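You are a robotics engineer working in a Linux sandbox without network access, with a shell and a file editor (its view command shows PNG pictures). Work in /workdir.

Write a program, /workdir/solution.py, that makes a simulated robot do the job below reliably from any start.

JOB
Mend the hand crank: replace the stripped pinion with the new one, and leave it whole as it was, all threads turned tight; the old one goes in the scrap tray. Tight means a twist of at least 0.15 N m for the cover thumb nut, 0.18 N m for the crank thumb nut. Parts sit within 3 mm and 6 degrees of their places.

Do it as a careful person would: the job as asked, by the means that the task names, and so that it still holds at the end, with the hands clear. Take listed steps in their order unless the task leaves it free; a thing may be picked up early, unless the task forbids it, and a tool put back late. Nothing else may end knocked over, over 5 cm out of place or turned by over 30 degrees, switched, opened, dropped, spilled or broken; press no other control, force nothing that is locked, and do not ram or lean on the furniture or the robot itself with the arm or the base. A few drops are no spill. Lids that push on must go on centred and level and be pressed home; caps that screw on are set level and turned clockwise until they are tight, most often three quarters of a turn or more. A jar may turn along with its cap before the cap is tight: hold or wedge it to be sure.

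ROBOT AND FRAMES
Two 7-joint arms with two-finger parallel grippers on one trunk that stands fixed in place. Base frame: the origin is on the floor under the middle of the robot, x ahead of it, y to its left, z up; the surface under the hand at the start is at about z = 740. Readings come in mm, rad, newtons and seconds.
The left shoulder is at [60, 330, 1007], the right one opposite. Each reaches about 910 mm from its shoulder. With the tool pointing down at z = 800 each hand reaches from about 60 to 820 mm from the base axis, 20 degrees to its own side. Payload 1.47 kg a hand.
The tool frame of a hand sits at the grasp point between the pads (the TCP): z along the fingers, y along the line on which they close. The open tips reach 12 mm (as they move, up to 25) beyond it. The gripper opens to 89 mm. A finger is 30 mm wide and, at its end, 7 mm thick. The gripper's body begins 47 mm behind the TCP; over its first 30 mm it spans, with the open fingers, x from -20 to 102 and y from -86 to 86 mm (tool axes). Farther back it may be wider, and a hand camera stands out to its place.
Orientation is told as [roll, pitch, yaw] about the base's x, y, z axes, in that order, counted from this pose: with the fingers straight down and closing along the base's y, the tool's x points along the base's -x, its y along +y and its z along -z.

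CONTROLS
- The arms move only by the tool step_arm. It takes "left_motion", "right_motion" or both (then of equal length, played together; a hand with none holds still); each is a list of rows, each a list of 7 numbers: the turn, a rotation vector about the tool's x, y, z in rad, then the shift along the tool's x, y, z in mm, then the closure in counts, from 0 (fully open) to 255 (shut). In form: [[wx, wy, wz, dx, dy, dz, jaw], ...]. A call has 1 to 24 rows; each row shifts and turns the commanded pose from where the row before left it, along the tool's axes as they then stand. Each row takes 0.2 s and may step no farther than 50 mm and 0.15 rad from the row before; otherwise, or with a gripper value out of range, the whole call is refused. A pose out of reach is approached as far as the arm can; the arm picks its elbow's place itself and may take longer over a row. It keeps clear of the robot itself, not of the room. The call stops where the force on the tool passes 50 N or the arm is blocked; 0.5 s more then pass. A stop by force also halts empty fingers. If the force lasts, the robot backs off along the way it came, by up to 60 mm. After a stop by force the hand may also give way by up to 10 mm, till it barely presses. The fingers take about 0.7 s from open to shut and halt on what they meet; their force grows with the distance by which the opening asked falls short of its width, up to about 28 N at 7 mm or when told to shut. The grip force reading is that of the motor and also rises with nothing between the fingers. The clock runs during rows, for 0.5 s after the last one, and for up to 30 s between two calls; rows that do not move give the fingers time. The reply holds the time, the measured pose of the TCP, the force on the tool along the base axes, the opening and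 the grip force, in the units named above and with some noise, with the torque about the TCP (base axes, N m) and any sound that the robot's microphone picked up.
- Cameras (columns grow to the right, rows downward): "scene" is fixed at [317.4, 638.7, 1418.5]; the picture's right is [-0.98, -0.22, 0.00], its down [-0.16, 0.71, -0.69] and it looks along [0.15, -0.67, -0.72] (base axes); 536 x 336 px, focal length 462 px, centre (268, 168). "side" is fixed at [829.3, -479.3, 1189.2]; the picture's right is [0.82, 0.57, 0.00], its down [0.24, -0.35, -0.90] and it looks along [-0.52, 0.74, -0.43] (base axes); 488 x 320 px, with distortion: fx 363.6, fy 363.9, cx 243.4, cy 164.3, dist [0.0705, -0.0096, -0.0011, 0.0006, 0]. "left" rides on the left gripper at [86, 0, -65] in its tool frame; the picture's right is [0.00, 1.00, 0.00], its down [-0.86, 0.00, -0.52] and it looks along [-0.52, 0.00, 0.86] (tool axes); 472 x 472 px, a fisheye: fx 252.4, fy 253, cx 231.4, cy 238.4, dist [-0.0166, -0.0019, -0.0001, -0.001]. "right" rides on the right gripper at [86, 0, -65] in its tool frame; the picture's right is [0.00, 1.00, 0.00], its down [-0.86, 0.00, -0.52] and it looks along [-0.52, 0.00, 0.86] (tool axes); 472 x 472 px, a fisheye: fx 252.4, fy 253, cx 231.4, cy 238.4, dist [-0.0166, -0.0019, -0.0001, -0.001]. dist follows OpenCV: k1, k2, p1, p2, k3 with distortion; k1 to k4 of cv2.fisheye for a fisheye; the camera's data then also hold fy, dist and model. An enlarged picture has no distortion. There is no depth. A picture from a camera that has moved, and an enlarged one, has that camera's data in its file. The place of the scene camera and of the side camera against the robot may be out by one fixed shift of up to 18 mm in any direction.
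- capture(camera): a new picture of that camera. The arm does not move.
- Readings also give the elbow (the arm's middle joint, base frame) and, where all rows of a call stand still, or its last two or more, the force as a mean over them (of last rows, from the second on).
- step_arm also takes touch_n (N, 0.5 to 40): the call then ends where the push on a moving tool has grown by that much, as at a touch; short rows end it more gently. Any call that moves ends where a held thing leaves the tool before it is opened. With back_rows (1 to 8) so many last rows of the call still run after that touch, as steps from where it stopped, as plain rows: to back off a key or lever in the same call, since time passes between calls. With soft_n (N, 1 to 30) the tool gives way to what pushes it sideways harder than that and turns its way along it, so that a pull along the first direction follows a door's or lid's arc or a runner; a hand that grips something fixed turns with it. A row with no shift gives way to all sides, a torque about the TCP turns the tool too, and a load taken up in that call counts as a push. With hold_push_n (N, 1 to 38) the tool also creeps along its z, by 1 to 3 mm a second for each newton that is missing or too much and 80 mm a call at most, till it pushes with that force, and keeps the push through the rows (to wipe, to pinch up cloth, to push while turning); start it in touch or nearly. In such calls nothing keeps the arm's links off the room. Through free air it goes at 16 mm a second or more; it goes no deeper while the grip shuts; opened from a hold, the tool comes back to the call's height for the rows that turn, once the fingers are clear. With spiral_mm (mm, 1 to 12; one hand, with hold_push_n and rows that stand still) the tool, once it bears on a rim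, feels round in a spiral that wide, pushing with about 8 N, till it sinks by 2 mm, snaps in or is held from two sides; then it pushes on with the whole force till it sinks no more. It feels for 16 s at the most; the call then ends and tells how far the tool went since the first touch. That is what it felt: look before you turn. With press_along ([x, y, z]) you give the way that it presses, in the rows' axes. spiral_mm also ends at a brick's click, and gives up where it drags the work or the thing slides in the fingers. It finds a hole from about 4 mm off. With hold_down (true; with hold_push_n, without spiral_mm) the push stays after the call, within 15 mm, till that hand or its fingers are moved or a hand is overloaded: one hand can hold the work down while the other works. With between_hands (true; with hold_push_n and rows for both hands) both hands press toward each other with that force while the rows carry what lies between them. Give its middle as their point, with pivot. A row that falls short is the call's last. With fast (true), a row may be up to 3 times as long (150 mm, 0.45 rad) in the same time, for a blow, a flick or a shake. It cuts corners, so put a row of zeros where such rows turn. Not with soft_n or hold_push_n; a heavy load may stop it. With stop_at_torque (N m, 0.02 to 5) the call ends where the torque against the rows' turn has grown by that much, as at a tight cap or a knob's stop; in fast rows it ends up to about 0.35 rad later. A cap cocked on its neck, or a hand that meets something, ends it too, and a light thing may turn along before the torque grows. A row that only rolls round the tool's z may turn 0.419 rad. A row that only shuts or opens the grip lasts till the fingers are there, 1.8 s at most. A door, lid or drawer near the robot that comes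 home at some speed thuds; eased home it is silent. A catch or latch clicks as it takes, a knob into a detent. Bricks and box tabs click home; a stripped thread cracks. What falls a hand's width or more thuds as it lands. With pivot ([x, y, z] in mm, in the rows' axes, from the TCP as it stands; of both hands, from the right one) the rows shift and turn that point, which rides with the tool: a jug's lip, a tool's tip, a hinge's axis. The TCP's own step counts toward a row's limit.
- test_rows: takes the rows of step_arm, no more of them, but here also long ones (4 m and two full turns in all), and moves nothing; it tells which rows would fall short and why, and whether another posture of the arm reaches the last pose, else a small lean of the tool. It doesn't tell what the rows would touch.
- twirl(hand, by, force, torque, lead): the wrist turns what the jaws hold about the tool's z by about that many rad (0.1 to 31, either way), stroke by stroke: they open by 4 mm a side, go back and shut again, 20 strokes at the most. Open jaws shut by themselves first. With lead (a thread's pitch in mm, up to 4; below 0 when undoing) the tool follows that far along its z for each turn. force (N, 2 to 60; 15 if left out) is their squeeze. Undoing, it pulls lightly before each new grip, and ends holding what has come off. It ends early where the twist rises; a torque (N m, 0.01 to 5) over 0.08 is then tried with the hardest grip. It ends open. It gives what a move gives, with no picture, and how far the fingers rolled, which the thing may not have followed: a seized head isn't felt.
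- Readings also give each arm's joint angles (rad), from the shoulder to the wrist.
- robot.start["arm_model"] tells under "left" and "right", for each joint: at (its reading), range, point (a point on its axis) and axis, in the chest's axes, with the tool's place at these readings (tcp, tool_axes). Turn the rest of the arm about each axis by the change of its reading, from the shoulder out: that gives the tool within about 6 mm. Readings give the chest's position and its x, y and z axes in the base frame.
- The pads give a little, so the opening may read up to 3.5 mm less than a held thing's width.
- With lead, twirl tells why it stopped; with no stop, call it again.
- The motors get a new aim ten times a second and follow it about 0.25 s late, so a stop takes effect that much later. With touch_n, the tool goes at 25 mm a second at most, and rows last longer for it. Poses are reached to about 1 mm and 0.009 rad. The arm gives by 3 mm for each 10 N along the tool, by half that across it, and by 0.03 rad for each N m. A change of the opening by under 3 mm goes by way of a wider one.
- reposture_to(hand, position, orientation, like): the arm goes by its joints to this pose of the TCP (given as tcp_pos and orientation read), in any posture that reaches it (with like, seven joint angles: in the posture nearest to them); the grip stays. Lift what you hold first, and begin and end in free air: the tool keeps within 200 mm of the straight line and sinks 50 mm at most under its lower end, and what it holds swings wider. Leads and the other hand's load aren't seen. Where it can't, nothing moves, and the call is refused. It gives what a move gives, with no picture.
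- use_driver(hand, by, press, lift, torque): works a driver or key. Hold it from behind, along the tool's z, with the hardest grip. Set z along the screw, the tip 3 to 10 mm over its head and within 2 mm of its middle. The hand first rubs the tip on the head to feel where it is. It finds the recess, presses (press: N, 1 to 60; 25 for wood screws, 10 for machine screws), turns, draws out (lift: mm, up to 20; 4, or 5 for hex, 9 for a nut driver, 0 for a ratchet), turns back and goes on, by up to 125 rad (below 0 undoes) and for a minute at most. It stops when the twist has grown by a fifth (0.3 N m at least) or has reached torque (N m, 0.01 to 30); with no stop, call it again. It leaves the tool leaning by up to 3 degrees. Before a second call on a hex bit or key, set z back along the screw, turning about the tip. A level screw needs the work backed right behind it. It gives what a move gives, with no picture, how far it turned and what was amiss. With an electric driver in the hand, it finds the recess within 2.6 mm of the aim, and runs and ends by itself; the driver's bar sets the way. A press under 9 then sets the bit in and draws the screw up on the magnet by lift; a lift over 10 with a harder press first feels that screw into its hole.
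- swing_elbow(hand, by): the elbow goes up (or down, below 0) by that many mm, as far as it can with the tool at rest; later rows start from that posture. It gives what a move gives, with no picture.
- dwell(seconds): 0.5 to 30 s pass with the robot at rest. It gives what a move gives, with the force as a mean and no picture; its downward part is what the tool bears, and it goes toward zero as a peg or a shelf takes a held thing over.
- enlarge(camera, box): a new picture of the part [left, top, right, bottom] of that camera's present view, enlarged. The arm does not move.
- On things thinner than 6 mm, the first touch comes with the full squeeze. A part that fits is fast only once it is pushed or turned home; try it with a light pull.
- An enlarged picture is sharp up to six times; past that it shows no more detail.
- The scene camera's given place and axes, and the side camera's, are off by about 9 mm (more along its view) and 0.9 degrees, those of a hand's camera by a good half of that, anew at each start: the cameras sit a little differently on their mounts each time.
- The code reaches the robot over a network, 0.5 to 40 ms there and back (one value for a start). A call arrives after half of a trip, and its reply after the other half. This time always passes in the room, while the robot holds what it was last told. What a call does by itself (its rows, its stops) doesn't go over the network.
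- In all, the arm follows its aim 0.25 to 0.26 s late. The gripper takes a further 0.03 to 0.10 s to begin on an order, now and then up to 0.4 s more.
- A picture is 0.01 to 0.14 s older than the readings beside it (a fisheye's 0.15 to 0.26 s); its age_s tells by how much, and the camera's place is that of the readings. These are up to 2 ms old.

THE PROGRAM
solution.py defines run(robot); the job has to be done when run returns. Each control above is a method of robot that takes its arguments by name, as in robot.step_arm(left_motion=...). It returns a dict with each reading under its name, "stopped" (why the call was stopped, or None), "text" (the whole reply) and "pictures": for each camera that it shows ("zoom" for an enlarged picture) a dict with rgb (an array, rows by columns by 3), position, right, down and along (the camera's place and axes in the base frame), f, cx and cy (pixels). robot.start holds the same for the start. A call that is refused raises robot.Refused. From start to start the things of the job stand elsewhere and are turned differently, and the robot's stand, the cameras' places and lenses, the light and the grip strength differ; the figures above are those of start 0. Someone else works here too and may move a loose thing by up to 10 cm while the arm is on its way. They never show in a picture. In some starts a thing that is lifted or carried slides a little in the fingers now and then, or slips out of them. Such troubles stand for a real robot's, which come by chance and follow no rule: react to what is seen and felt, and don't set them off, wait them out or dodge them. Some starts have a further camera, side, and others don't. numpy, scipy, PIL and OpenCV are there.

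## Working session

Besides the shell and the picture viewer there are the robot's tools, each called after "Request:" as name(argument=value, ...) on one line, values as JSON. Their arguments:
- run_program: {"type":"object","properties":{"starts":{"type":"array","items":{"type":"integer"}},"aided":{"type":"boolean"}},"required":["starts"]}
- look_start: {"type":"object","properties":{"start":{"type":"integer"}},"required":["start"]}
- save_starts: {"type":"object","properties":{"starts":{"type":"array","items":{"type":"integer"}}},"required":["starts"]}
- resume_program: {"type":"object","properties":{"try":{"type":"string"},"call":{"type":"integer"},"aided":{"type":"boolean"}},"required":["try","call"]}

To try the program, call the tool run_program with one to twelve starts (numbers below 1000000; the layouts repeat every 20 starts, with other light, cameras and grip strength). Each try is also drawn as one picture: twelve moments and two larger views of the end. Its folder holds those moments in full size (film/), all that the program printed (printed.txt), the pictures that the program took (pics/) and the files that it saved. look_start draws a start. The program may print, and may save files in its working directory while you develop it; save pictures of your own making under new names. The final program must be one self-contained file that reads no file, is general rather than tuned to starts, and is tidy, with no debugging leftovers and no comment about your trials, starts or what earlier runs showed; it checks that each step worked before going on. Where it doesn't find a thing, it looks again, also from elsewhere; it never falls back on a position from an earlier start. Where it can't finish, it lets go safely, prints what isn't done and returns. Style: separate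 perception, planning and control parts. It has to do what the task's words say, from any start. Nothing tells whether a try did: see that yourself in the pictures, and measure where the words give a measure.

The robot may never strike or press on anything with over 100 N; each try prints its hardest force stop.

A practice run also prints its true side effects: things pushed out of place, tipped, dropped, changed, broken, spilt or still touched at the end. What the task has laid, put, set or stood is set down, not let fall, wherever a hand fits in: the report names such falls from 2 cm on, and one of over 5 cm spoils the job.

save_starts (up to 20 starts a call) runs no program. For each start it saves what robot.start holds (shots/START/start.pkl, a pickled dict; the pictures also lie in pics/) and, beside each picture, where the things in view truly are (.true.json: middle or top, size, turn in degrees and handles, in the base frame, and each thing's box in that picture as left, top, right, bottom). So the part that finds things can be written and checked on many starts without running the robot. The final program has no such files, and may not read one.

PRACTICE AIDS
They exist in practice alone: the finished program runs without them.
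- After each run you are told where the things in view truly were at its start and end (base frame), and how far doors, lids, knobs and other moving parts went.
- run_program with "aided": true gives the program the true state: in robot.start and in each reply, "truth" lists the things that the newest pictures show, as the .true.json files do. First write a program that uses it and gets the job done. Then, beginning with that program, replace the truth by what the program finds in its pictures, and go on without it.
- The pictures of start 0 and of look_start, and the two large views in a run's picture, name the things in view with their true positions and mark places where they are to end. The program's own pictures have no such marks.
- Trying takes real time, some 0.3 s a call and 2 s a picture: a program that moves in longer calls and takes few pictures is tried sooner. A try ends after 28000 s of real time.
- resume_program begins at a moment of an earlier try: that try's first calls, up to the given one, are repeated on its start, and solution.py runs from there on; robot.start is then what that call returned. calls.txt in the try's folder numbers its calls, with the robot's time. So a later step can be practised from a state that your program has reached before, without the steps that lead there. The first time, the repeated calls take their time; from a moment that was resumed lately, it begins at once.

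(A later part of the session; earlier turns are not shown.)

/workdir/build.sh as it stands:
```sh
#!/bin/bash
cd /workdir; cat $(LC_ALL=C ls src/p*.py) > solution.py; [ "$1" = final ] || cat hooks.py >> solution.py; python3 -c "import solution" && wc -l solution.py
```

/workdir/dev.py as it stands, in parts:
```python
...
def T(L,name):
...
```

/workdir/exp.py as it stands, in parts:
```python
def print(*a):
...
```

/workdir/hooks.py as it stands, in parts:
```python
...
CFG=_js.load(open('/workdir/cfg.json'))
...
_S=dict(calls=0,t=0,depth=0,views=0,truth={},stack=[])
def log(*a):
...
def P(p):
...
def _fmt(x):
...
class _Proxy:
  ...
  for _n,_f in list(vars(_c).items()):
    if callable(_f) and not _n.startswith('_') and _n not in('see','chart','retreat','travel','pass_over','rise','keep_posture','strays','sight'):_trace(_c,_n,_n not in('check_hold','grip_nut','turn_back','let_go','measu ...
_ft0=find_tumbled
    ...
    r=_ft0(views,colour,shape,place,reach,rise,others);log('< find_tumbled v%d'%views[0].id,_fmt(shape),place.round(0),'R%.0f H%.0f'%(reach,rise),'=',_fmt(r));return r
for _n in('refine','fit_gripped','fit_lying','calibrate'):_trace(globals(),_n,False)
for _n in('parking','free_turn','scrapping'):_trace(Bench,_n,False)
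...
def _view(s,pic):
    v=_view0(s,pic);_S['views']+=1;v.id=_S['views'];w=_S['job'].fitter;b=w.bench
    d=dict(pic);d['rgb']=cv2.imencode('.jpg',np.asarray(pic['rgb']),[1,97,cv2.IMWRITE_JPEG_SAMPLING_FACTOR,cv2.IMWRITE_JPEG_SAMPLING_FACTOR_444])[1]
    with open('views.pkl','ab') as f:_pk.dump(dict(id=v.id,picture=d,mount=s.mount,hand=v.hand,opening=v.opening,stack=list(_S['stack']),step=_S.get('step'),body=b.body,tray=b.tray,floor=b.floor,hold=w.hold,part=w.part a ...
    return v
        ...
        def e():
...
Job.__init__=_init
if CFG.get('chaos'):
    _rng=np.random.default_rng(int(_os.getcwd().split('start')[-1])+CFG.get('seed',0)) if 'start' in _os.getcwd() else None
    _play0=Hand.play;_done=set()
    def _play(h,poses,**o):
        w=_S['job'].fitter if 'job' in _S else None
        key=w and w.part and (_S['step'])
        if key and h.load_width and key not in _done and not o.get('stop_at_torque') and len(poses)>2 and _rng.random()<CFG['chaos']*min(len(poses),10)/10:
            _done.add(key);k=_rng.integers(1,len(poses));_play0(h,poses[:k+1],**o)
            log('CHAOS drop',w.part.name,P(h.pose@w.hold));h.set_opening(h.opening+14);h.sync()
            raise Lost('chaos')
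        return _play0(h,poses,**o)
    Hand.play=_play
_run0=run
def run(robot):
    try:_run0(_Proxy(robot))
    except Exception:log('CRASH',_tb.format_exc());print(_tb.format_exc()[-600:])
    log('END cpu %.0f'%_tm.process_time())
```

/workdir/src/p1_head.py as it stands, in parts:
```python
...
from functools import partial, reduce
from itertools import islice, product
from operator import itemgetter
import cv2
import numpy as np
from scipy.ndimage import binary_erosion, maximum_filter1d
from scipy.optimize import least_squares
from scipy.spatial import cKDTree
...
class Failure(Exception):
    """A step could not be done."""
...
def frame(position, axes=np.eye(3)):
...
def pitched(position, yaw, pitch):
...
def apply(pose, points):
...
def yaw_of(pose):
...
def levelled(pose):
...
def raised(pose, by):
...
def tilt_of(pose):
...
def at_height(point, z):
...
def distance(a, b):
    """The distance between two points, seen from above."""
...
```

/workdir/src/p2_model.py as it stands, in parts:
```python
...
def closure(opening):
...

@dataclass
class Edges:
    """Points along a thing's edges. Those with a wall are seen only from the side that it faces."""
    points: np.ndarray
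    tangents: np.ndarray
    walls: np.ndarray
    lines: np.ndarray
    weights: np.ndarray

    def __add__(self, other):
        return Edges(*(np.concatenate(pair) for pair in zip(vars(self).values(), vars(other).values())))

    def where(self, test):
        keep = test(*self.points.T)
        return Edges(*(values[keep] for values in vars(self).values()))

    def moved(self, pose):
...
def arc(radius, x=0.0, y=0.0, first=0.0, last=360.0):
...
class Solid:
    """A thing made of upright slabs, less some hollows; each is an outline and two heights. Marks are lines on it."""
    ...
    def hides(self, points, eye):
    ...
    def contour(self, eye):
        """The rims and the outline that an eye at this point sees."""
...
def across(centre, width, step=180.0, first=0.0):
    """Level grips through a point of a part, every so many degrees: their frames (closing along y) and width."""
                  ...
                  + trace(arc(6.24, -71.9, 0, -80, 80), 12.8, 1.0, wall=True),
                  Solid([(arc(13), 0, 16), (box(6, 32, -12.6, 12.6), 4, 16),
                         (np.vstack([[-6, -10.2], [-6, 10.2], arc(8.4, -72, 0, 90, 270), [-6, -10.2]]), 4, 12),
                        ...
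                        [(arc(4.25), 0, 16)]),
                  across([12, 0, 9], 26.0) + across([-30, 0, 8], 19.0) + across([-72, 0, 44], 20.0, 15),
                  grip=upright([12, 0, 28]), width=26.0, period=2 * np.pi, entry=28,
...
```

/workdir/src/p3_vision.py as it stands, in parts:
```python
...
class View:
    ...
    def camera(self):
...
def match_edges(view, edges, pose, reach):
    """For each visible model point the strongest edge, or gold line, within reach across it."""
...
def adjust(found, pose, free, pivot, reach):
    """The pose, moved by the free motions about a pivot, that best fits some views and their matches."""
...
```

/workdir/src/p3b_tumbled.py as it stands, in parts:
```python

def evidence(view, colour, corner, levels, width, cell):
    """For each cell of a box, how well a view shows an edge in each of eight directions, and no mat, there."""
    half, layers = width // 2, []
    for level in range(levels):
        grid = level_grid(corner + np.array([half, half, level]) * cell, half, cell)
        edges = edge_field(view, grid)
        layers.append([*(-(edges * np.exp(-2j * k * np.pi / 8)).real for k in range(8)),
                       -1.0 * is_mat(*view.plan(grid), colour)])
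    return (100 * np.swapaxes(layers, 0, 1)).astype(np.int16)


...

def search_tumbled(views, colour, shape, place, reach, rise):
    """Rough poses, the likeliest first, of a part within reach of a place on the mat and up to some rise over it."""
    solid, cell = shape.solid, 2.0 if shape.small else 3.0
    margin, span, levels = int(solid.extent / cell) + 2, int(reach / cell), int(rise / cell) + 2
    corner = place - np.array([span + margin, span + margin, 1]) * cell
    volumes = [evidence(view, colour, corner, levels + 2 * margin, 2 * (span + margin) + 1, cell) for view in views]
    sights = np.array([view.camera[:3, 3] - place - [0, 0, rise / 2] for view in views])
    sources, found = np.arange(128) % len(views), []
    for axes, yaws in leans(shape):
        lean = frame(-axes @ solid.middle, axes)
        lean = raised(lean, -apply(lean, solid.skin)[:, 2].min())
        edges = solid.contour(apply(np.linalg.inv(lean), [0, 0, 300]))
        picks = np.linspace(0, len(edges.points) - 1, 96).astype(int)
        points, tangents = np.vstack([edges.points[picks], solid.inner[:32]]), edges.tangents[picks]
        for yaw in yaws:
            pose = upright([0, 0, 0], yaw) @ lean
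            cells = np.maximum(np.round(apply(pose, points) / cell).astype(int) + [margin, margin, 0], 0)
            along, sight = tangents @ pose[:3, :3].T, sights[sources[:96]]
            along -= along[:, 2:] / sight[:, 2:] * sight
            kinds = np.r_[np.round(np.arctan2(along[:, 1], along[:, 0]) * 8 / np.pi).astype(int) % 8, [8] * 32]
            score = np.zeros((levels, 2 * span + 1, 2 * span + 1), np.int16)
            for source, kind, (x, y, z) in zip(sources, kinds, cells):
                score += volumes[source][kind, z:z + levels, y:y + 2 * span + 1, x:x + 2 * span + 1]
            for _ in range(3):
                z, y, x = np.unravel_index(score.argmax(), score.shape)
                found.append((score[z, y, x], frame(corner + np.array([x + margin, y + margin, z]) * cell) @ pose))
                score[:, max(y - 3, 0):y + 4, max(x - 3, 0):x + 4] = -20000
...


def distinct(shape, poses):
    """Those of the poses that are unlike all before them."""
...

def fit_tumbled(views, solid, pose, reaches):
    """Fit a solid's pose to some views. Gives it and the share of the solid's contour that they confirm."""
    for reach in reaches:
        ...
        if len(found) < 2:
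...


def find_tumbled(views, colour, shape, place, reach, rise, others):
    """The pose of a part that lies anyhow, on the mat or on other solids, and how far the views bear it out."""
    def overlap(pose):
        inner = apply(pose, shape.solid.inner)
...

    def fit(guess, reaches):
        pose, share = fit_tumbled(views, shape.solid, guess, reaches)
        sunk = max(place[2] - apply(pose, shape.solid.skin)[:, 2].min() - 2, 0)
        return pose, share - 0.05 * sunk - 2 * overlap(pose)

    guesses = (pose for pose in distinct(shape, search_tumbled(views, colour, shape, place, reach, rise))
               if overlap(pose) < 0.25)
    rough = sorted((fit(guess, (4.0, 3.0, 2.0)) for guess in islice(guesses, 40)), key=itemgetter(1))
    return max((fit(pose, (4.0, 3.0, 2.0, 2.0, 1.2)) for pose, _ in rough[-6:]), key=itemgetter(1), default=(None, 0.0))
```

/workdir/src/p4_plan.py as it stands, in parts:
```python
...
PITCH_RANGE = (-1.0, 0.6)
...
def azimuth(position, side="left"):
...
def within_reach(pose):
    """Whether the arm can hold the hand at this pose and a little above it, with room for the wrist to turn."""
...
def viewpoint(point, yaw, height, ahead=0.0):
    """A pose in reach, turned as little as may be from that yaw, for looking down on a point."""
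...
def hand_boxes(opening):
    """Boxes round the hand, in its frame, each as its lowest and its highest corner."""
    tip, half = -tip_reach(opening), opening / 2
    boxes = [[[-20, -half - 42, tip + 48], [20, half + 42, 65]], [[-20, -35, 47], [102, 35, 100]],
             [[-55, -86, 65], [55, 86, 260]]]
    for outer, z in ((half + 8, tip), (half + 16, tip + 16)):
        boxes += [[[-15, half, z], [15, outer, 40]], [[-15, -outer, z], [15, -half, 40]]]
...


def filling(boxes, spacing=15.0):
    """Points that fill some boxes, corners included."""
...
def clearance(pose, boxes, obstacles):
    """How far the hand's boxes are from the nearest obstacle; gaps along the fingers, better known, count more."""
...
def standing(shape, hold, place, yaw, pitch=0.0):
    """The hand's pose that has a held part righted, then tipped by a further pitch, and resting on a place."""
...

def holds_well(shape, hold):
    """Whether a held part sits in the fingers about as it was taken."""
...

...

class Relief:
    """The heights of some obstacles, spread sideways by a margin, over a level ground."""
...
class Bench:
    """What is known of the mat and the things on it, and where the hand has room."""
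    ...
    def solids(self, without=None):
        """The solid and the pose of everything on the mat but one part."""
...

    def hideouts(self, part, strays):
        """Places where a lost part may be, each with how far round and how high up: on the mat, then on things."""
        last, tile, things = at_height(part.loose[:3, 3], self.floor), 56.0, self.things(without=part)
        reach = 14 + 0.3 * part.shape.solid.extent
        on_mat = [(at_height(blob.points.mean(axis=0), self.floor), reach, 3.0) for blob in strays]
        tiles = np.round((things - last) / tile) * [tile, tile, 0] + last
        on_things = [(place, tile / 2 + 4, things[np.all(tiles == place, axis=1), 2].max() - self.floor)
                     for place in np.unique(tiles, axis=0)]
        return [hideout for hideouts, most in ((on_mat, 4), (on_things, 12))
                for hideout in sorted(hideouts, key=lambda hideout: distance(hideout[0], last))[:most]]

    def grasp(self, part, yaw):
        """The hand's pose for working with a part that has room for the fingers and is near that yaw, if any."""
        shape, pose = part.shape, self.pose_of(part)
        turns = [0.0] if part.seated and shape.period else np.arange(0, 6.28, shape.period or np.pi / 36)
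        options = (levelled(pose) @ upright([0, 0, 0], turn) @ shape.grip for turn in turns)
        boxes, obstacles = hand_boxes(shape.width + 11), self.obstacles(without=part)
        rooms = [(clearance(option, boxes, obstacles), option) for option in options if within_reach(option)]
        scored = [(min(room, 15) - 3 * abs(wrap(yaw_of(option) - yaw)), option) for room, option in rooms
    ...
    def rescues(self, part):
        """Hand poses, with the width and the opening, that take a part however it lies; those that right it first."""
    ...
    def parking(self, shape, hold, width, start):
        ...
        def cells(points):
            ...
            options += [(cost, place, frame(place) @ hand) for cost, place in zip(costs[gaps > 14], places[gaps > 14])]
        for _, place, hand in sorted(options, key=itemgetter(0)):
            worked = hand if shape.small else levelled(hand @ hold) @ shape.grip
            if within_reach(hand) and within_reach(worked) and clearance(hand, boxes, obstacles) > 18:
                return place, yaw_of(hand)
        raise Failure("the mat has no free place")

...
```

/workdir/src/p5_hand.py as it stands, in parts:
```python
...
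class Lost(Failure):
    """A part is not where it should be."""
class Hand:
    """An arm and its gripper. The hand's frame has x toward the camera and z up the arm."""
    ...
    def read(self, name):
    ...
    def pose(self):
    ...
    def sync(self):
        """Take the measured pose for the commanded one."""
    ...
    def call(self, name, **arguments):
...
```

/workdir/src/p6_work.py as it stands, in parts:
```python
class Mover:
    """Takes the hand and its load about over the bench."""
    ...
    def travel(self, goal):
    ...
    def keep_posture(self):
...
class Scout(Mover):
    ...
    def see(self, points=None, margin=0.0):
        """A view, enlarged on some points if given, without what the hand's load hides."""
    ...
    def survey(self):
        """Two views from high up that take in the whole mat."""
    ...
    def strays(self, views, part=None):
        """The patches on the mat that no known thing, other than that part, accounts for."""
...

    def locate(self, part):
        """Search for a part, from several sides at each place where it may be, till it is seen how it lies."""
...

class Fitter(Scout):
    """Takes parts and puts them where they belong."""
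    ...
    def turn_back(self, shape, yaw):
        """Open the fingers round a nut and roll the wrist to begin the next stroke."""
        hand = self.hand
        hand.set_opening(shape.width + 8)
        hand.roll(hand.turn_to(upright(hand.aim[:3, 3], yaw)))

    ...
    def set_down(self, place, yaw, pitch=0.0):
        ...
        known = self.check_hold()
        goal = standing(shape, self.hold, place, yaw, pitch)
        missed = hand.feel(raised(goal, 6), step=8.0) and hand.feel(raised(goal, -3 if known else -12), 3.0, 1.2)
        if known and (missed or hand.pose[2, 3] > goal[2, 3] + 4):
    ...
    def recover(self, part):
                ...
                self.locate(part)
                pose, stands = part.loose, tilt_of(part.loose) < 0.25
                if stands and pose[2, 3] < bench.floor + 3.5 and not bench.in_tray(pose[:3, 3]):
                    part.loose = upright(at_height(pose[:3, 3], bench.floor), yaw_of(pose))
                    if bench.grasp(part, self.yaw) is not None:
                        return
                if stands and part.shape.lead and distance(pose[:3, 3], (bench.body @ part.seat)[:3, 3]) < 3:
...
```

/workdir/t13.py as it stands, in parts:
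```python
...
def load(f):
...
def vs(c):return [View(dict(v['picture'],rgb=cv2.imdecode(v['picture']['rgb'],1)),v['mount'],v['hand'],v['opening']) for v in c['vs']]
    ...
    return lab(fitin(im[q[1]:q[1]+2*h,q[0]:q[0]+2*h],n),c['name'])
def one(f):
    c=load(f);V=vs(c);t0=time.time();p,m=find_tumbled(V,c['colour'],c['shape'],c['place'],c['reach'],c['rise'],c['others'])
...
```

View /workdir/v/a.png

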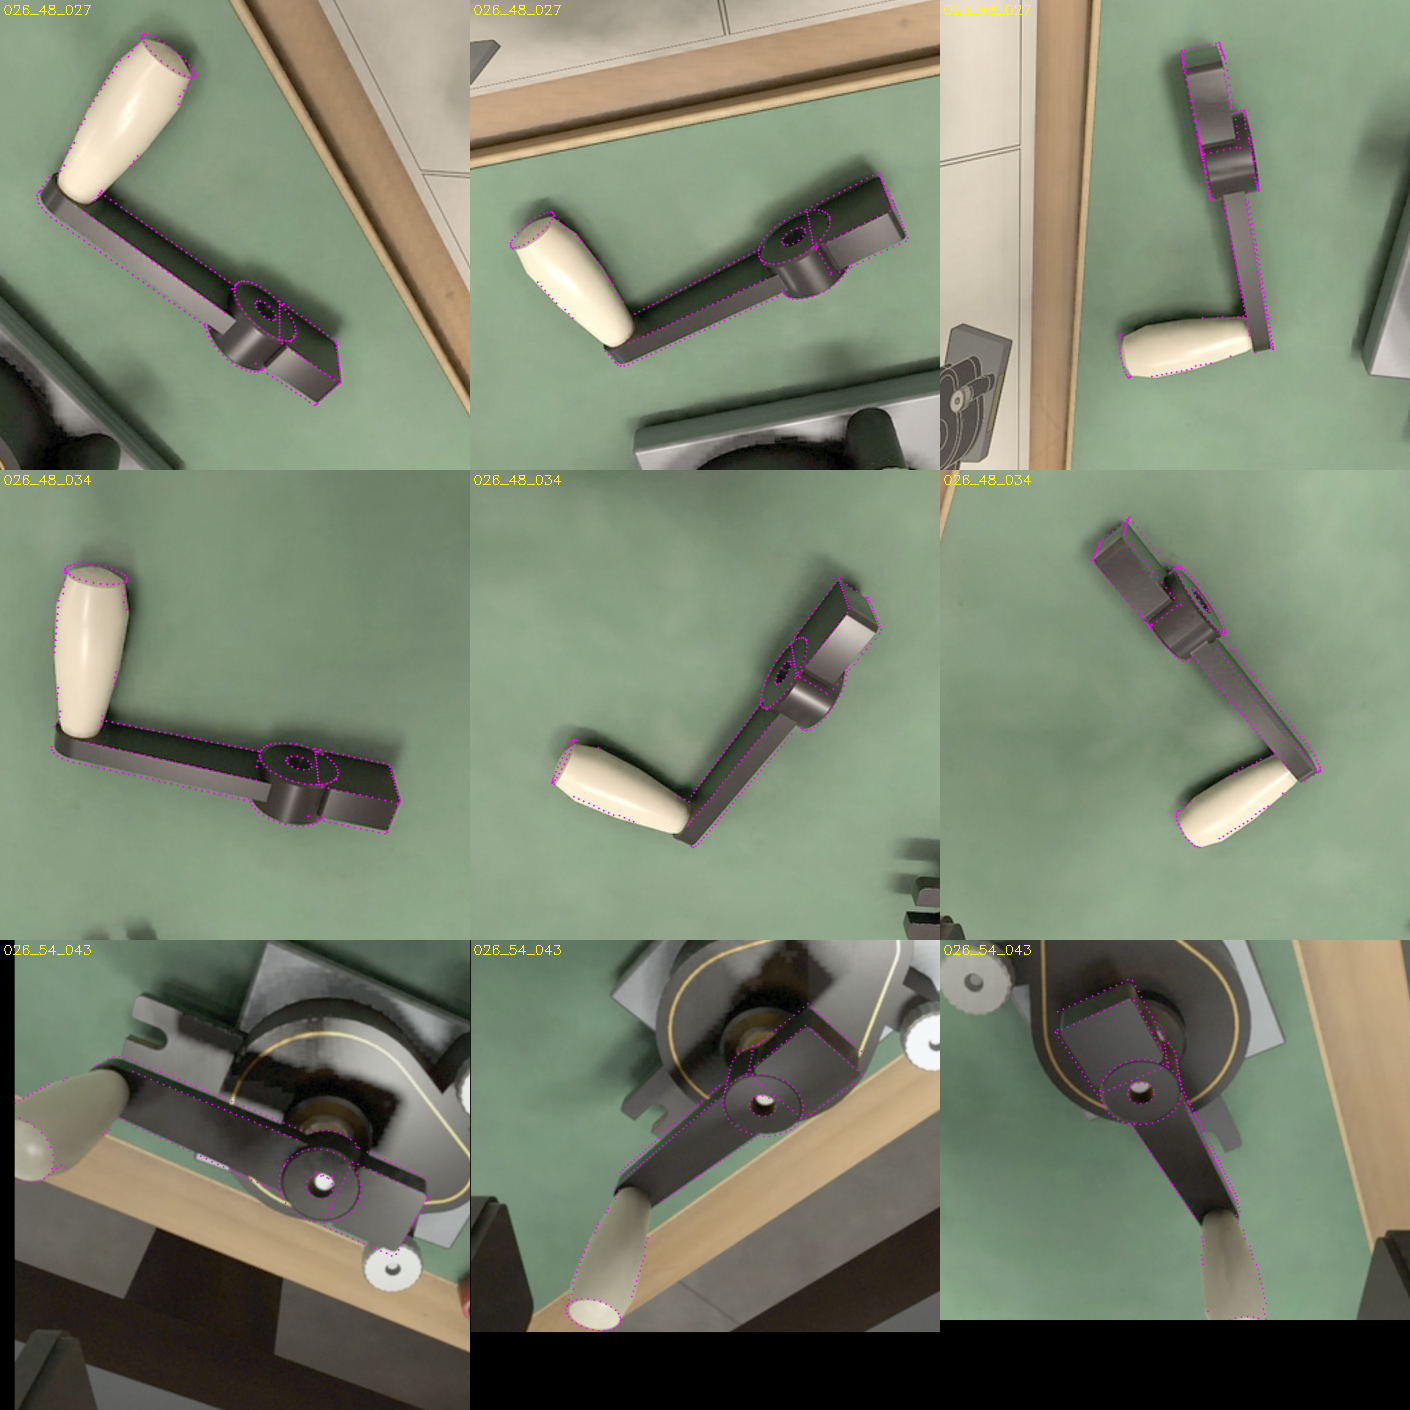

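```bash
cd /workdir && cat > t14.py <<'E'
__name__='m'
exec(open('/workdir/t13.py').read())
def solid(q):
    hub,blk,bx,b0,b1,r0,r1,r2,r3,top,zb,zt,zk=q
    a=np.degrees(np.arcsin(min(blk/hub,.99)))
    return Solid([(arc(hub),1,15),(arc(hub-1),0,16),(np.vstack([[[bx,-blk],[bx,blk]],arc(hub-1,0,0,a,-a),[[bx,-blk]]]),int(zk),16),
      (np.vstack([[-6,-b0],[-6,b0],arc(b1,-72,0,90,270),[-6,-b0]]),int(zb),int(zt)),
      *((arc(np.interp(z+2,(12,30,46,62),(r0,r1,r2,r3)),-72),z,min(z+4,int(top))) for z in range(int(zt),int(top),4))],[(arc(4.25),0,16)])
R=lambda *e:Rotation.from_euler('xyz',e,degrees=True).as_matrix()
C=[]
for n,g in(('026_48_027',frame([560,184.5,764.3],R(-87.1,-3.8,-69.8))),('026_48_034',frame([529,350,764],R(-88,-4,-25.5))),('026_54_043',frame([390.46,36.88,828.6],R(0,-8,-85.4))),('026_45_041',frame([532.4,216.2,778.4],R(88.1,-15.3,-128.5))),('026_42_150',frame([498,213.5,827.5],R(-1,-6,-114.9))),('024_26_027',None),('024_27_027',None)):
    c=load('/workdir/cases/%s.pkl'%n);V=vs(c)
    if g is None:g=find_tumbled(V,c['colour'],c['shape'],c['place'],c['reach'],c['rise'],c['others'])[0]
    C.append((V,fit_tumbled(V,c['shape'].solid,g,(3,2,1.2))))
print([round(x[1][1],2) for x in C])
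def ev(q):
    s=solid(q);return np.array([fit_tumbled(V,s,p,(2,1.2))[1] for V,(p,m) in C])
q=np.array([13,12,32,10.2,8.4,6.2,8.8,10,8,62,4,12,4.]);st=np.array([.4]*9+[1]*4);best=ev(q);print(best)
for it in range(2):
  for k in range(len(q)):
    for d in(1,-1):
        while True:
            t=q.copy();t[k]+=d*st[k];e=ev(t)
            if e.mean()>best.mean()+.001:q,best=t,e
            else:break
  print(q,best,flush=True)
E
python3 t14.py
```

```text
[0.68, 0.63, 0.67, 0.56, 0.7, 0.63, 0.68]
[0.67 0.68 0.73 0.58 0.77 0.71 0.79]
[13.  12.4 31.6  9.4  8.   6.6  9.6 10.8  8.  60.   5.  12.   5. ] [0.79 0.83 0.79 0.76 0.8  0.82 0.79]
[12.6 12.4 31.6 10.2  8.   6.2  9.2 10.8  8.  60.   5.  12.   5. ] [0.8  0.84 0.83 0.76 0.84 0.83 0.78]
```

```bash
cd /workdir && python3 - <<'E'
p='src/p2_model.py';s=open(p).read()
a=s.index('                  Solid([(arc(13), 0, 16)');b=s.index('                  across([12, 0, 9], 26.0)')
s=s[:a]+'''                  Solid([(arc(12.7), 1, 15), (arc(11.7), 0, 16),
                         (np.vstack([[31.7, -12.4], [31.7, 12.4], arc(11.7, 0, 0, 80, -80), [31.7, -12.4]]), 5, 16),
                         (np.vstack([[-6, -10.2], [-6, 10.2], arc(8, -72, 0, 90, 270), [-6, -10.2]]), 5, 12),
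                         *((arc(np.interp(z, (10, 28, 44, 60), (6.3, 9.2, 10.7, 8)), -72), z, z + 4)
                           for z in range(12, 60, 4))],
                        [(arc(4.25), 0, 16)]),
'''+s[b:]
open(p,'w').write(s)

p='src/p1_head.py';s=open(p).read()
s=s.replace("from itertools import islice, product","from itertools import chain, islice, product").replace("import numpy as np\n","import numpy as np\nfrom numpy.lib.stride_tricks import sliding_window_view\n")
open(p,'w').write(s)

p='src/p3b_tumbled.py';s=open(p).read()
s=s.replace("astype(np.int16)\n","astype(np.int8)\n")
s=s.replace('''    volumes = [evidence(view, colour, corner, levels + 2 * margin, 2 * (span + margin) + 1, cell) for view in views]
''','''    volumes = [evidence(view, colour, corner, levels + 2 * margin, 2 * (span + margin) + 1, cell) for view in views]
    windows = sliding_window_view(np.array(volumes), (levels, 2 * span + 1, 2 * span + 1), axis=(2, 3, 4))
''')
s=s.replace('''            score = np.zeros((levels, 2 * span + 1, 2 * span + 1), np.int16)
            for source, kind, (x, y, z) in zip(sources, kinds, cells):
                score += volumes[source][kind, z:z + levels, y:y + 2 * span + 1, x:x + 2 * span + 1]
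''','''            score = windows[(sources, kinds, *cells.T[::-1])].sum(axis=0, dtype=np.int16)
''')
s=s.replace('''def find_tumbled(views, colour, shape, place, reach, rise, others):
    """The pose of a part that lies anyhow, on the mat or on other solids, and how far the views bear it out."""
''','''def find_tumbled(views, colour, shape, hideout, others):
    """The pose of a part that lies anyhow, on the mat or on other solids, and how far the views bear it out."""
''').replace("sunk = max(place[2]","sunk = max(hideout.place[2]")
s=s.replace('''    guesses = (pose for pose in distinct(shape, search_tumbled(views, colour, shape, place, reach, rise))
               if overlap(pose) < 0.25)
''','''    guesses = chain(hideout.likely, distinct(shape, search_tumbled(views, colour, shape, hideout)))
    guesses = (pose for pose in guesses if overlap(pose) < 0.25)
''')
s=s.replace('''def search_tumbled(views, colour, shape, place, reach, rise):
    """Rough poses, the likeliest first, of a part within reach of a place on the mat and up to some rise over it."""
    solid, cell = shape.solid, 2.0 if shape.small else 3.0
    margin, span, levels = int(solid.extent / cell) + 2, int(reach / cell), int(rise / cell) + 2
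''','''def search_tumbled(views, colour, shape, hideout):
    """Rough poses of a part in a hideout, the likeliest first."""
    solid, cell, place = shape.solid, 2.0 if shape.small else 3.0, hideout.place
    margin, span, levels = int(solid.extent / cell) + 2, int(hideout.reach / cell), int(hideout.rise / cell) + 2
''').replace("view.camera[:3, 3] - place - [0, 0, rise / 2] for","view.camera[:3, 3] - hideout.middle for")
s=s.replace('''

def evidence(''','''

@dataclass
class Hideout:
    """Where a lost part may be: within reach of a place on the mat, up to some rise over it, or at a likely pose."""
    place: np.ndarray
    reach: float
    rise: float
    likely: list

    @property
    def middle(self):
        return self.place + [0, 0, 8 + self.rise / 2]


def evidence(''',1)
open(p,'w').write(s)

p='src/p4_plan.py';s=open(p).read()
a=s.index('    def hideouts(');b=s.index('    def grasp(')
s=s[:a]+'''    def hideouts(self, part, strays):
        """Where a lost part may be: at some stray patches on the mat, then on the things round where it was lost."""
        solid, things, tile = part.shape.solid, self.things(without=part), 56.0
        last = at_height(apply(part.loose, solid.middle), self.floor)
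        on_post = [raised(self.body @ part.seat, rise) for rise in np.arange(0, part.shape.entry + 6, 5)]

        def hideout(place, reach):
            under = np.abs(things - place)[:, :2].max(axis=1) < reach + 0.3 * solid.extent
            likely = [pose for pose in on_post if distance(apply(pose, solid.middle), place) < reach + 10]
            return Hideout(place, reach, (things[under, 2] - self.floor).max(initial=3.0), likely)

        patches = [at_height(blob.points.mean(axis=0), self.floor) for blob in strays if blob.area > 12 * solid.extent]
        tiles = np.unique(np.round((things - last) / tile) * [tile, tile, 0], axis=0) + last
        nearest = partial(sorted, key=partial(distance, last))
        return ([hideout(place, 14 + 0.3 * solid.extent) for place in nearest(patches)[:4]]
                + [hideout(place, tile / 2 + 4) for place in nearest(tiles)[:12]])

'''+s[b:]
s=s.replace('''        for _, place, hand in sorted(options, key=itemgetter(0)):
            worked = hand if shape.small else levelled(hand @ hold) @ shape.grip
            if within_reach(hand) and within_reach(worked) and clearance(hand, boxes, obstacles) > 18:
                return place, yaw_of(hand)
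''','''        options = [(place, hand) for _, place, hand in sorted(options, key=itemgetter(0))]
        for wanted, (place, hand) in product((18, 10, 4), options):
            if within_reach(hand) and can_go_on(shape, hand @ hold) and clearance(hand, boxes, obstacles) > wanted:
                return place, yaw_of(hand)
''')
s=s.replace('''def holds_well(''','''def can_go_on(shape, pose):
    """Whether the hand can work with a part that stands at this pose, or right it if it lies on its side."""
    if tilt_of(pose) < 0.8:
        return shape.small or within_reach(levelled(pose) @ shape.grip)
    place, up = apply(pose, shape.solid.middle) + 40 * pose[:3, 2], np.arctan2(pose[1, 2], pose[0, 2])
    return any(within_reach(pitched(place, up + turn, pitch)) for turn, pitch in zip((np.pi, 0), PITCH_RANGE))


def clear_of_floor(pose, opening, floor):
    """The pose, raised as far as is needed for no part of the hand to be under a floor."""
    return raised(pose, max(floor - apply(pose, filling(hand_boxes(opening), np.inf))[:, 2].min(), 0))


def holds_well(''')
s=s.replace('''    boxes = [[[-20, -half - 42, tip + 48], [20, half + 42, 65]], [[-20, -35, 47], [102, 35, 100]],
             [[-55, -86, 65], [55, 86, 260]]]
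''','''    boxes = [[[-20, -half - 42, tip + 48], [20, half + 42, 77]], [[-20, -35, 47], [102, 35, 100]],
             [[-42, -86, 77], [42, 86, 110]], [[-55, -86, 110], [55, 86, 260]]]
''')
open(p,'w').write(s)

p='src/p6_work.py';s=open(p).read()
a=s.index('    def locate(');b=s.index('class Fitter(')
s=s[:a]+'''    def look_into(self, hideout, part, aside):
        """Look from four sides for a part in a hideout. Gives its likeliest pose there and how well that is seen."""
        bench, extent, views = self.bench, part.shape.solid.extent, []
        self.keep_posture()
        for turn, ahead in ((0, 0), (1.2, 90), (0, 110), (-1.2, 90)):
            self.travel(viewpoint(hideout.middle, azimuth(hideout.place) + turn + aside, 190 + 0.7 * extent, ahead))
            views.append(self.see(np.array([hideout.middle]), hideout.reach + extent))
        return find_tumbled(views, bench.colour, part.shape, hideout, bench.solids(without=part))

    def locate(self, part):
        """Search for a part till it is seen how it lies."""
        best = None, 0.0
        for aside in (0.0, 0.6):
            for hideout in self.bench.hideouts(part, self.strays(self.survey(), part)):
                best = max(best, self.look_into(hideout, part, aside), key=itemgetter(1))
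                if best[1] > 0.64:
                    break
            if best[1] > 0.5:
                part.loose = best[0]
                return
        raise Failure(f"the {part.name} is not to be found")


'''+s[b:]
s=s.replace('''        goal = standing(shape, self.hold, place, yaw, pitch)
        missed''','''        goal = clear_of_floor(standing(shape, self.hold, place, yaw, pitch), hand.opening, place[2])
        missed''')
s=s.replace('''                pose, stands = part.loose, tilt_of(part.loose) < 0.25
''','''                pose, stands = part.loose, tilt_of(part.loose) < 0.25
                if not part.shape.lead and lies_on_seat(part, bench.body, pose):
                    part.loose = None
                    return
''')
s=s.replace('''        hand = self.hand
        for grasp, width, opening in self.bench.rescues(part):''','''        hand = self.hand
        self.keep_posture()
        for grasp, width, opening in self.bench.rescues(part):''')
open(p,'w').write(s)
p='src/p4_plan.py';s=open(p).read()
s=s.replace('''class Relief:''','''def lies_on_seat(part, body, pose):
    """Whether a part at that roughly known pose has fallen back on to its seat."""
    middle = part.shape.solid.middle
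    return np.linalg.norm(apply(body @ part.seat, middle) - apply(pose, middle)) < 3 and tilt_of(pose) < 0.45


class Relief:''')
open(p,'w').write(s)

p='hooks.py';s=open(p).read()
a=s.index('def find_tumbled(');b=s.index("for _n in('refine'")
s=s[:a]+'''def find_tumbled(views,colour,shape,h,others):
    nm=_S['stack'][-1].split(':')[1];ts=[t for v in views[::-1] for t in v.truth or [] if t['name']==nm]
    with open('tumbled.pkl','ab') as f:_pk.dump(dict(ids=[v.id for v in views],part=nm,place=h.place,reach=h.reach,rise=h.rise,likely=h.likely,others=[([k for k,v in globals().items() if k.isupper() and(v is s or getattr(v,'solid',0) is s and isinstance(v,Shape))][0],p) for s,p in others]),f)
    r=_ft0(views,colour,shape,h,others);e=''
    if ts and r[0] is not None:
        m=apply(r[0],shape.solid.middle);t=min(ts,key=lambda t:np.linalg.norm(m-t['centre']));e='err %.0f tilt %.0f/%s z%.0f'%(np.linalg.norm(m-t['centre']),np.degrees(tilt_of(r[0])),t.get('tilt'),t['centre'][2]-h.place[2])
    log('< find_tumbled v%d'%views[0].id,_fmt(shape),h.place[:2].round(0),'H%.0f'%h.rise,'m=%.2f'%r[1],e,'=',_fmt(r[0]));return r
'''+s[b:]
s=s.replace("v.id=_S['views'];","v.id=_S['views'];v.truth=_S.get('last_truth');").replace("'strays','sight')","'strays','sight','look_into')")
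a=s.index("if CFG.get('chaos'):");b=s.index('_run0=run')
s=s[:a]+'''if CFG.get('chaos'):
    _rng=np.random.default_rng(int(_os.getcwd().split('start')[-1])+CFG.get('seed',0)) if 'start' in _os.getcwd() else None
    _po0=Mover.pass_over;_follow0=Hand.follow;_done=set()
    def _po(w,goal):
        if w.part and _S['step'] not in _done and _S['t']<CFG.get('until',1e9):
            _done.add(_S['step'])
            if _rng.random()<CFG['chaos']:_S['drop']=1
        return _po0(w,goal)
    def _follow(h,way):
        if _S.get('drop') and h.load_width and distance(way[0][:3,3],way[-1][:3,3])>30:
            _S['drop']=0;w=_S['job'].fitter;k=_rng.integers(0,len(way)-1);poses=[h.aim,*way[1:]][:k+4]
            steps=[np.linalg.inv(a)@b for a,b in zip(poses,poses[1:])]
            rows=[[*(np.r_[Rotation.from_matrix(s[:3,:3]).as_rotvec(),s[:3,3]]*h.TO_TOOL).round(7).tolist(),255. if i<k else closure(h.opening+10)] for i,s in enumerate(steps)]
            log('CHAOS drop',w.part.name,'row %d/%d'%(k,len(way)-1),P(poses[k]@w.hold));h.load_width=None;h.jaw=rows[-1][-1]
            for f in range(0,len(rows),24):h.call('step_arm',left_motion=rows[f:f+24])
            h.sync();raise Lost('chaos')
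        return _follow0(h,way)
    Mover.pass_over=_po;Hand.follow=_follow
'''+s[b:]
open(p,'w').write(s)
p='t13.py';s=open(p).read()
s=s.replace("c['shape'],c['place'],c['reach'],c['rise'],c['others'])","c['shape'],Hideout(c['place'],c['reach'],c['rise'],c.get('likely') or likely(c)),c['others'])")
s=s.replace("def one(f):","""def likely(c):
    if 'likely' in c or not c['others']:return []
    seat=c['others'][0][1]@[p for p in Bench().parts if p.name==c['part']][0].seat;sh=c['shape']
    return [raised(seat,r) for r in np.arange(0,sh.entry+6,5) if distance(apply(seat,sh.solid.middle),c['place'])<c['reach']+10]
def one(f):""")
open(p,'w').write(s)
E
./build.sh; python3 t13.py '*' "c['t'] and c['shape'] in (CRANK_ARM,PINION) and c['reach']<60" | sort;  python3 t13.py '026_4[346]*' "not c['t'] and c['vs'][0]['id']<125" | sort | awk '{print $1,$2,$(NF-3),$(NF-1)}' | paste - - -
```

```text
2010 solution.py
024_26_027 crank arm R33 H3 m=0.83 z13 tilt 87/87 dyaw 0 err [ 2.  1. -0.] 11s 174M
024_27_027 crank arm R33 H3 m=0.81 z30 tilt 4/5 dyaw -0 err [-0.  0. -1.] 10s 176M
024_27_067 stripped  R18 H3 m=0.77 z12 tilt 90/89 dyaw 0 err [ 0. -0. -0.] 4s 176M
024_27_073 new pinio R18 H3 m=0.74 z12 tilt 90/97 dyaw 0 err [-1.  0. -1.] 4s 174M
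026_42_150 crank arm R32 H88 m=0.85 z104 tilt 7/7 dyaw 0 err [ 1. -1. -1.] 32s 218M
026_43_086 stripped  R32 H42 m=0.61 z34 tilt 0/1 dyaw 0 err [-1. -0.  0.] 6s 174M
026_45_041 crank arm R33 H3 m=0.77 z22 tilt 87/87 dyaw 1 err [ 1. -1. -0.] 13s 186M
026_46_097 stripped  R32 H42 m=0.57 z34 tilt 0/7 dyaw 0 err [-0.  1. -1.] 7s 186M
026_46_171 stripped  R32 H42 m=0.61 z34 tilt 0/10 dyaw 0 err [-0.  1. -0.] 6s 186M
026_48_027 crank arm R33 H3 m=0.81 z13 tilt 87/87 dyaw 0 err [-2. -1. -1.] 14s 218M
026_48_034 crank arm R33 H3 m=0.84 z13 tilt 87/87 dyaw 0 err [-1. -2. -0.] 14s 186M
026_54_043 crank arm R32 H88 m=0.82 z104 tilt 7/7 dyaw -0 err [ 0. -0. -1.] 31s 219M
026_54_055 crank arm R32 H47 m=0.83 z104 tilt 7/7 dyaw -0 err [ 0.  0. -1.] 22s 206M
026_55_035 crank arm R32 H88 m=0.84 z105 tilt 9/9 dyaw 0 err [ 0. -0. -1.] 33s 219M
026_43_055 cover m=0.29 6s	026_43_090 stripped m=0.25 7s	026_43_094 stripped m=0.35 6s
026_43_098 stripped m=0.42 8s	026_43_102 stripped m=0.55 6s	026_43_106 stripped m=0.33 6s
026_43_110 stripped m=0.32 6s	026_43_116 stripped m=0.36 5s	026_43_123 stripped m=0.66 5s
026_44_056 cover m=0.32 5s	026_44_106 gear m=0.14 19s	026_44_110 gear m=0.22 17s
026_44_114 gear m=0.17 18s	026_44_118 gear m=0.11 26s	026_44_122 gear m=0.14 16s
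026_46_019 crank m=0.19 5s	026_46_066 cover m=0.23 6s	026_46_089 stripped m=0.35 6s
026_46_093 stripped m=0.27 4s	026_46_101 stripped m=0.30 6s	026_46_105 stripped m=0.26 5s
026_46_109 stripped m=0.34 8s	026_46_113 stripped m=0.50 6s	026_46_117 stripped m=0.55 5s
026_46_121 stripped m=0.37 6s		
```

```bash
cd /workdir && python3 t13.py '02[46]*' "c['name'] in '026_43_102 026_46_113 026_46_117 026_43_086 026_46_097 024_27_067 024_27_073'" | sort
```

```text
024_27_067 stripped  R18 H3 m=0.77 z12 tilt 90/89 dyaw 0 err [ 0. -0. -0.] 5s 118M
024_27_073 new pinio R18 H3 m=0.74 z12 tilt 90/97 dyaw 0 err [-1.  0. -1.] 5s 118M
026_43_086 stripped  R32 H42 m=0.61 z34 tilt 0/1 dyaw 0 err [-1. -0.  0.] 7s 138M
026_43_102 stripped  R32 H58 m=0.55 none 7s 141M
026_46_097 stripped  R32 H42 m=0.57 z34 tilt 0/7 dyaw 0 err [-0.  1. -1.] 7s 147M
026_46_113 stripped  R32 H58 m=0.50 none 7s 152M
026_46_117 stripped  R32 H13 m=0.55 none 6s 147M
```

View /workdir/v/a.png

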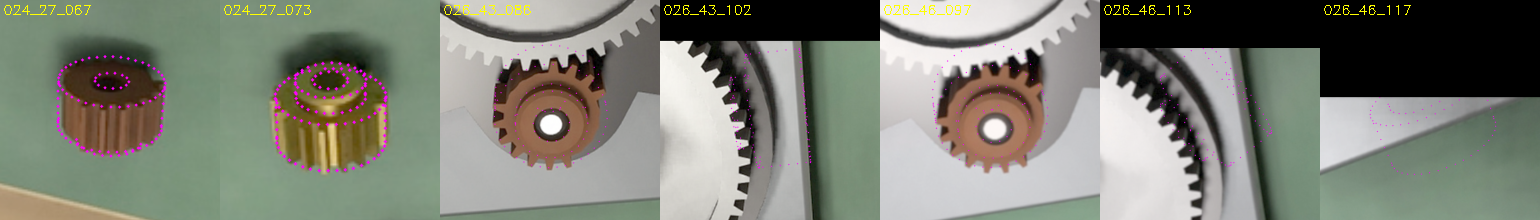

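```bash
cd /workdir && python3 - <<'E'
p='src/p3b_tumbled.py';s=open(p).read()
a=s.index('def fit_tumbled');b=s.index('def find_tumbled')
s=s[:a]+'''def contour_among(view, solid, pose, others):
    """The contour of a solid that a view shows past some other solids, and the weight of its whole contour."""
    eye = view.camera[:3, 3]
    edges = solid.contour(apply(np.linalg.inv(pose), eye))
    whole = edges.weights.sum()
    for other, at in others:
        local = np.linalg.inv(at)
        edges = edges.where(lambda *_: ~other.hides(apply(local @ pose, edges.points), apply(local, eye)))
    return edges, whole


def fit_tumbled(views, solid, pose, reaches, others):
    """Fit a solid's pose to some views. Gives it and the share of the solid's contour that they confirm."""
    for reach in reaches:
        contours, wholes = zip(*(contour_among(view, solid, pose, others) for view in views))
        found = [(view, match_edges(view, edges, pose, reach)) for view, edges in zip(views, contours)]
        found = [(view, matches) for view, matches in found if matches]
        if len(found) < 2:
            return pose, 0.0
        pose = adjust(found, pose, range(6), frame(apply(pose, solid.middle)), reach)
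    confirmed = sum(matches.share(view, pose, 0.7) * matches.sought for view, matches in found)
    return pose, confirmed / max(sum(matches.sought for _, matches in found), 0.75 * sum(wholes))


'''+s[b:]
s=s.replace('''    def fit(guess, reaches):
        pose, share = fit_tumbled(views, shape.solid, guess, reaches)
''','''    def fit(guess, reaches, screens=()):
        pose, share = fit_tumbled(views, shape.solid, guess, reaches, screens)
''')
s=s.replace('''    return max((fit(pose, (4.0, 3.0, 2.0, 2.0, 1.2)) for pose, _ in rough[-6:]), key=itemgetter(1), default=(None, 0.0))
''','''    fine = (fit(pose, (4.0, 3.0, 2.0, 2.0, 1.2), others) for pose, _ in rough[-6:])
    return max(fine, key=itemgetter(1), default=(None, 0.0))
''')
open(p,'w').write(s)
E
./build.sh; python3 t13.py '02[456]*' "c['name'] in '026_43_102 026_46_113 026_46_117 026_43_086 026_46_097 026_46_171 024_27_067 024_27_073 026_54_043 026_45_149 026_45_041 026_40_079 025_31_057' or (c['t'] and c['shape'].lead and c['reach']<60 and c['name']<'026_43')" | sort | awk '{print $1,$2,$(NF-11),$(NF-10),$(NF-9),$(NF-8),$(NF-1)}' | paste - -
```

```text
2023 solution.py
024_21_021 crank z7 tilt 180/179 dyaw 4s	024_26_021 crank m=0.82 z7 tilt 0/3 5s
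024_27_021 crank z7 tilt 0/3 dyaw 5s	024_27_041 cover m=0.79 z7 tilt 0/2 4s
024_27_055 cover z7 tilt 0/2 dyaw 5s	024_27_067 stripped z12 tilt 90/89 dyaw 4s
024_27_073 new m=0.74 z12 tilt 90/97 4s	025_29_079 cover z7 tilt 0/1 dyaw 7s
025_31_057 cover z13 tilt 90/91 dyaw 6s	025_31_079 cover m=0.77 z7 tilt 180/178 7s
025_32_112 crank z7 tilt 180/179 dyaw 7s	026_40_021 crank m=0.94 z89 tilt 0/0 9s
026_40_044 cover m=0.95 z58 tilt 0/0 8s	026_40_063 cover m=0.86 z57 tilt 0/0 8s
026_40_079 gear m=0.80 z41 tilt 0/0 28s	026_41_020 crank m=0.92 z88 tilt 0/1 9s
026_41_060 cover m=0.86 z58 tilt 0/1 7s	026_41_117 cover m=0.92 z60 tilt 0/1 7s
026_41_150 crank m=0.93 z90 tilt 0/1 8s	026_42_023 crank z90 tilt 0/1 dyaw 8s
026_42_049 cover z7 tilt 0/1 dyaw 6s	026_42_117 cover z60 tilt 0/1 dyaw 6s
026_43_086 stripped m=0.63 z34 tilt 0/1 6s	awk: cmd. line:1: (FILENAME=- FNR=24) fatal: attempt to access field -3
```

```bash
cd /workdir && sed -i "s/    return 'z%.0f tilt %.0f\/%.0f dyaw %.0f err %s'%(\(.*\),(apply(p,c\['shape'\].solid.middle)-t\['centre'\]).round(0))/    return 'z%.0f t%.0f\/%.0f y%.0f e%.0f'%(\1,np.linalg.norm(apply(p,c['shape'].solid.middle)-t['centre']))/; s/print(c\['name'\],c\['part'\]\[:9\],'R%.0f H%.0f'%(c\['reach'\],c\['rise'\]),'m=%.2f'%m,err(c,p),.*/print(c['name'],c['part'][:7].replace(' ','_'),'m=%.2f'%m,err(c,p),'%.0fs'%(time.time()-t0),flush=True)/" t13.py && python3 t13.py '02[456]*' "c['name'] in '026_43_102 026_46_113 026_46_117 026_46_097 026_46_171 026_54_043 026_45_149 026_45_041 025_31_057 024_21_021 025_32_112'" | sort | paste - -
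```

```text
024_21_021 crank_t m=0.77 z7 t180/179 y0 e1 5s	025_31_057 cover_t m=0.82 z13 t90/91 y0 e1 8s
025_32_112 crank_t m=0.76 z7 t180/179 y0 e1 8s	026_43_102 strippe m=0.55 none 8s
026_45_041 crank_a m=0.76 z22 t87/87 y1 e1 16s	026_45_149 gear_co m=0.78 z25 t9/9 y0 e1 19s
026_46_097 strippe m=0.61 z34 t0/5 y0 e1 8s	026_46_113 strippe m=0.51 none 8s
026_46_117 strippe m=0.25 none 7s	026_46_171 strippe m=0.62 z34 t0/9 y0 e1 7s
026_54_043 crank_a m=0.83 z104 t7/7 y-0 e1 31s	
```

```bash
cd /workdir && sed -i 's/if best\[1\] > 0.64:/if best[1] > 0.6:/; s/if best\[1\] > 0.5:/if best[1] > 0.45:/' src/p6_work.py && echo '{"chaos":0.7,"until":1700}' > cfg.json && ./build.sh && rm -rf runs/026*/pics && python3 t9.py 2>&1 | cut -c1-200 | head -14
```

```text
2023 solution.py
ft 0.19s [-3.27  1.93] 8214
grasp 0.01s (347.53 90.84 840.10 | 0.0 0.0 -74.0) clr 14.0 park 0.11s True (array([391. , 261. , 752.1]), np.float64(-1.292379329924361))
grasp 0.38s (396.96 69.67 827.10 | 0.0 0.0 -9.1) clr 13.6 [-3.26  1.94] park 0.10s True (array([471. ,  69. , 752.1]), np.float64(-0.15855101774122854))
grasp 0.01s (344.97 102.83 825.60 | 0.0 0.0 -74.0) clr 13.0 park 0.14s True (array([487. , 405. , 752.1]), np.float64(-1.2910686712140835))
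grasp 0.01s (359.75 51.14 806.10 | 0.0 0.0 -73.9) clr 4.1 park 0.07s True (array([455. ,   5. , 752.1]), np.float64(-1.290396097650071))
scrap 0.38s (array([ 372.27, -104.17,  756.1 ]), np.float64(6.345604118946592), 0.0) (372.27 -104.17 752.10 | 0.0 0.0 93.6)
resc 0.92s (457.61 9.83 782.75 | -0.0 30.0 60.0) park 3.70s crank thumb nut (26.7, 38.7) -> (288.39 -192.90 772.51 | 0.0 -57.3 15.0) tilt 93 tips -5.8
resc 0.51s (455.17 -12.96 785.25 | 0.0 30.0 -90.0) park 0.42s crank thumb nut (26.7, 38.7) -> (521.84 162.40 778.32 | 0.0 -57.3 -45.0) tilt 3 tips 0.1
resc 0.48s (472.43 5.00 782.31 | 0.0 30.0 0.0) park 0.17s new pinion (23.8, 35.8) -> (523.11 -6.89 778.93 | -0.0 -57.3 45.0) tilt 3 tips 0.6
resc 0.59s (408.40 -21.50 786.41 | 0.0 30.0 -90.0) park 0.09s crank arm (20.0, 32.0) -> (376.40 249.38 810.11 | 0.0 -57.3 -90.0) tilt 3 tips 31.7
resc 9.14s (491.40 57.86 788.33 | 0.0 10.0 76.3) park 0.21s gear cover (17.0, 29.0) -> (510.48 420.84 858.53 | 0.0 -57.3 76.3) tilt 113 tips 80.1
resc 1.02s (457.69 1.61 781.52 | -1.3 10.6 -60.0) park 0.09s cover thumb nut (24.7, 36.7) -> (469.52 55.86 779.81 | 0.0 -10.0 -60.0) tilt 0 tips 0.3
relief 0.01s fill 0.00s route 0.01s [848, 848, 848, 848, 848, 848, 848, 848, 823, 806, 806, 806, 802]
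ft 0.16s [-2.88  2.32] 8218
```

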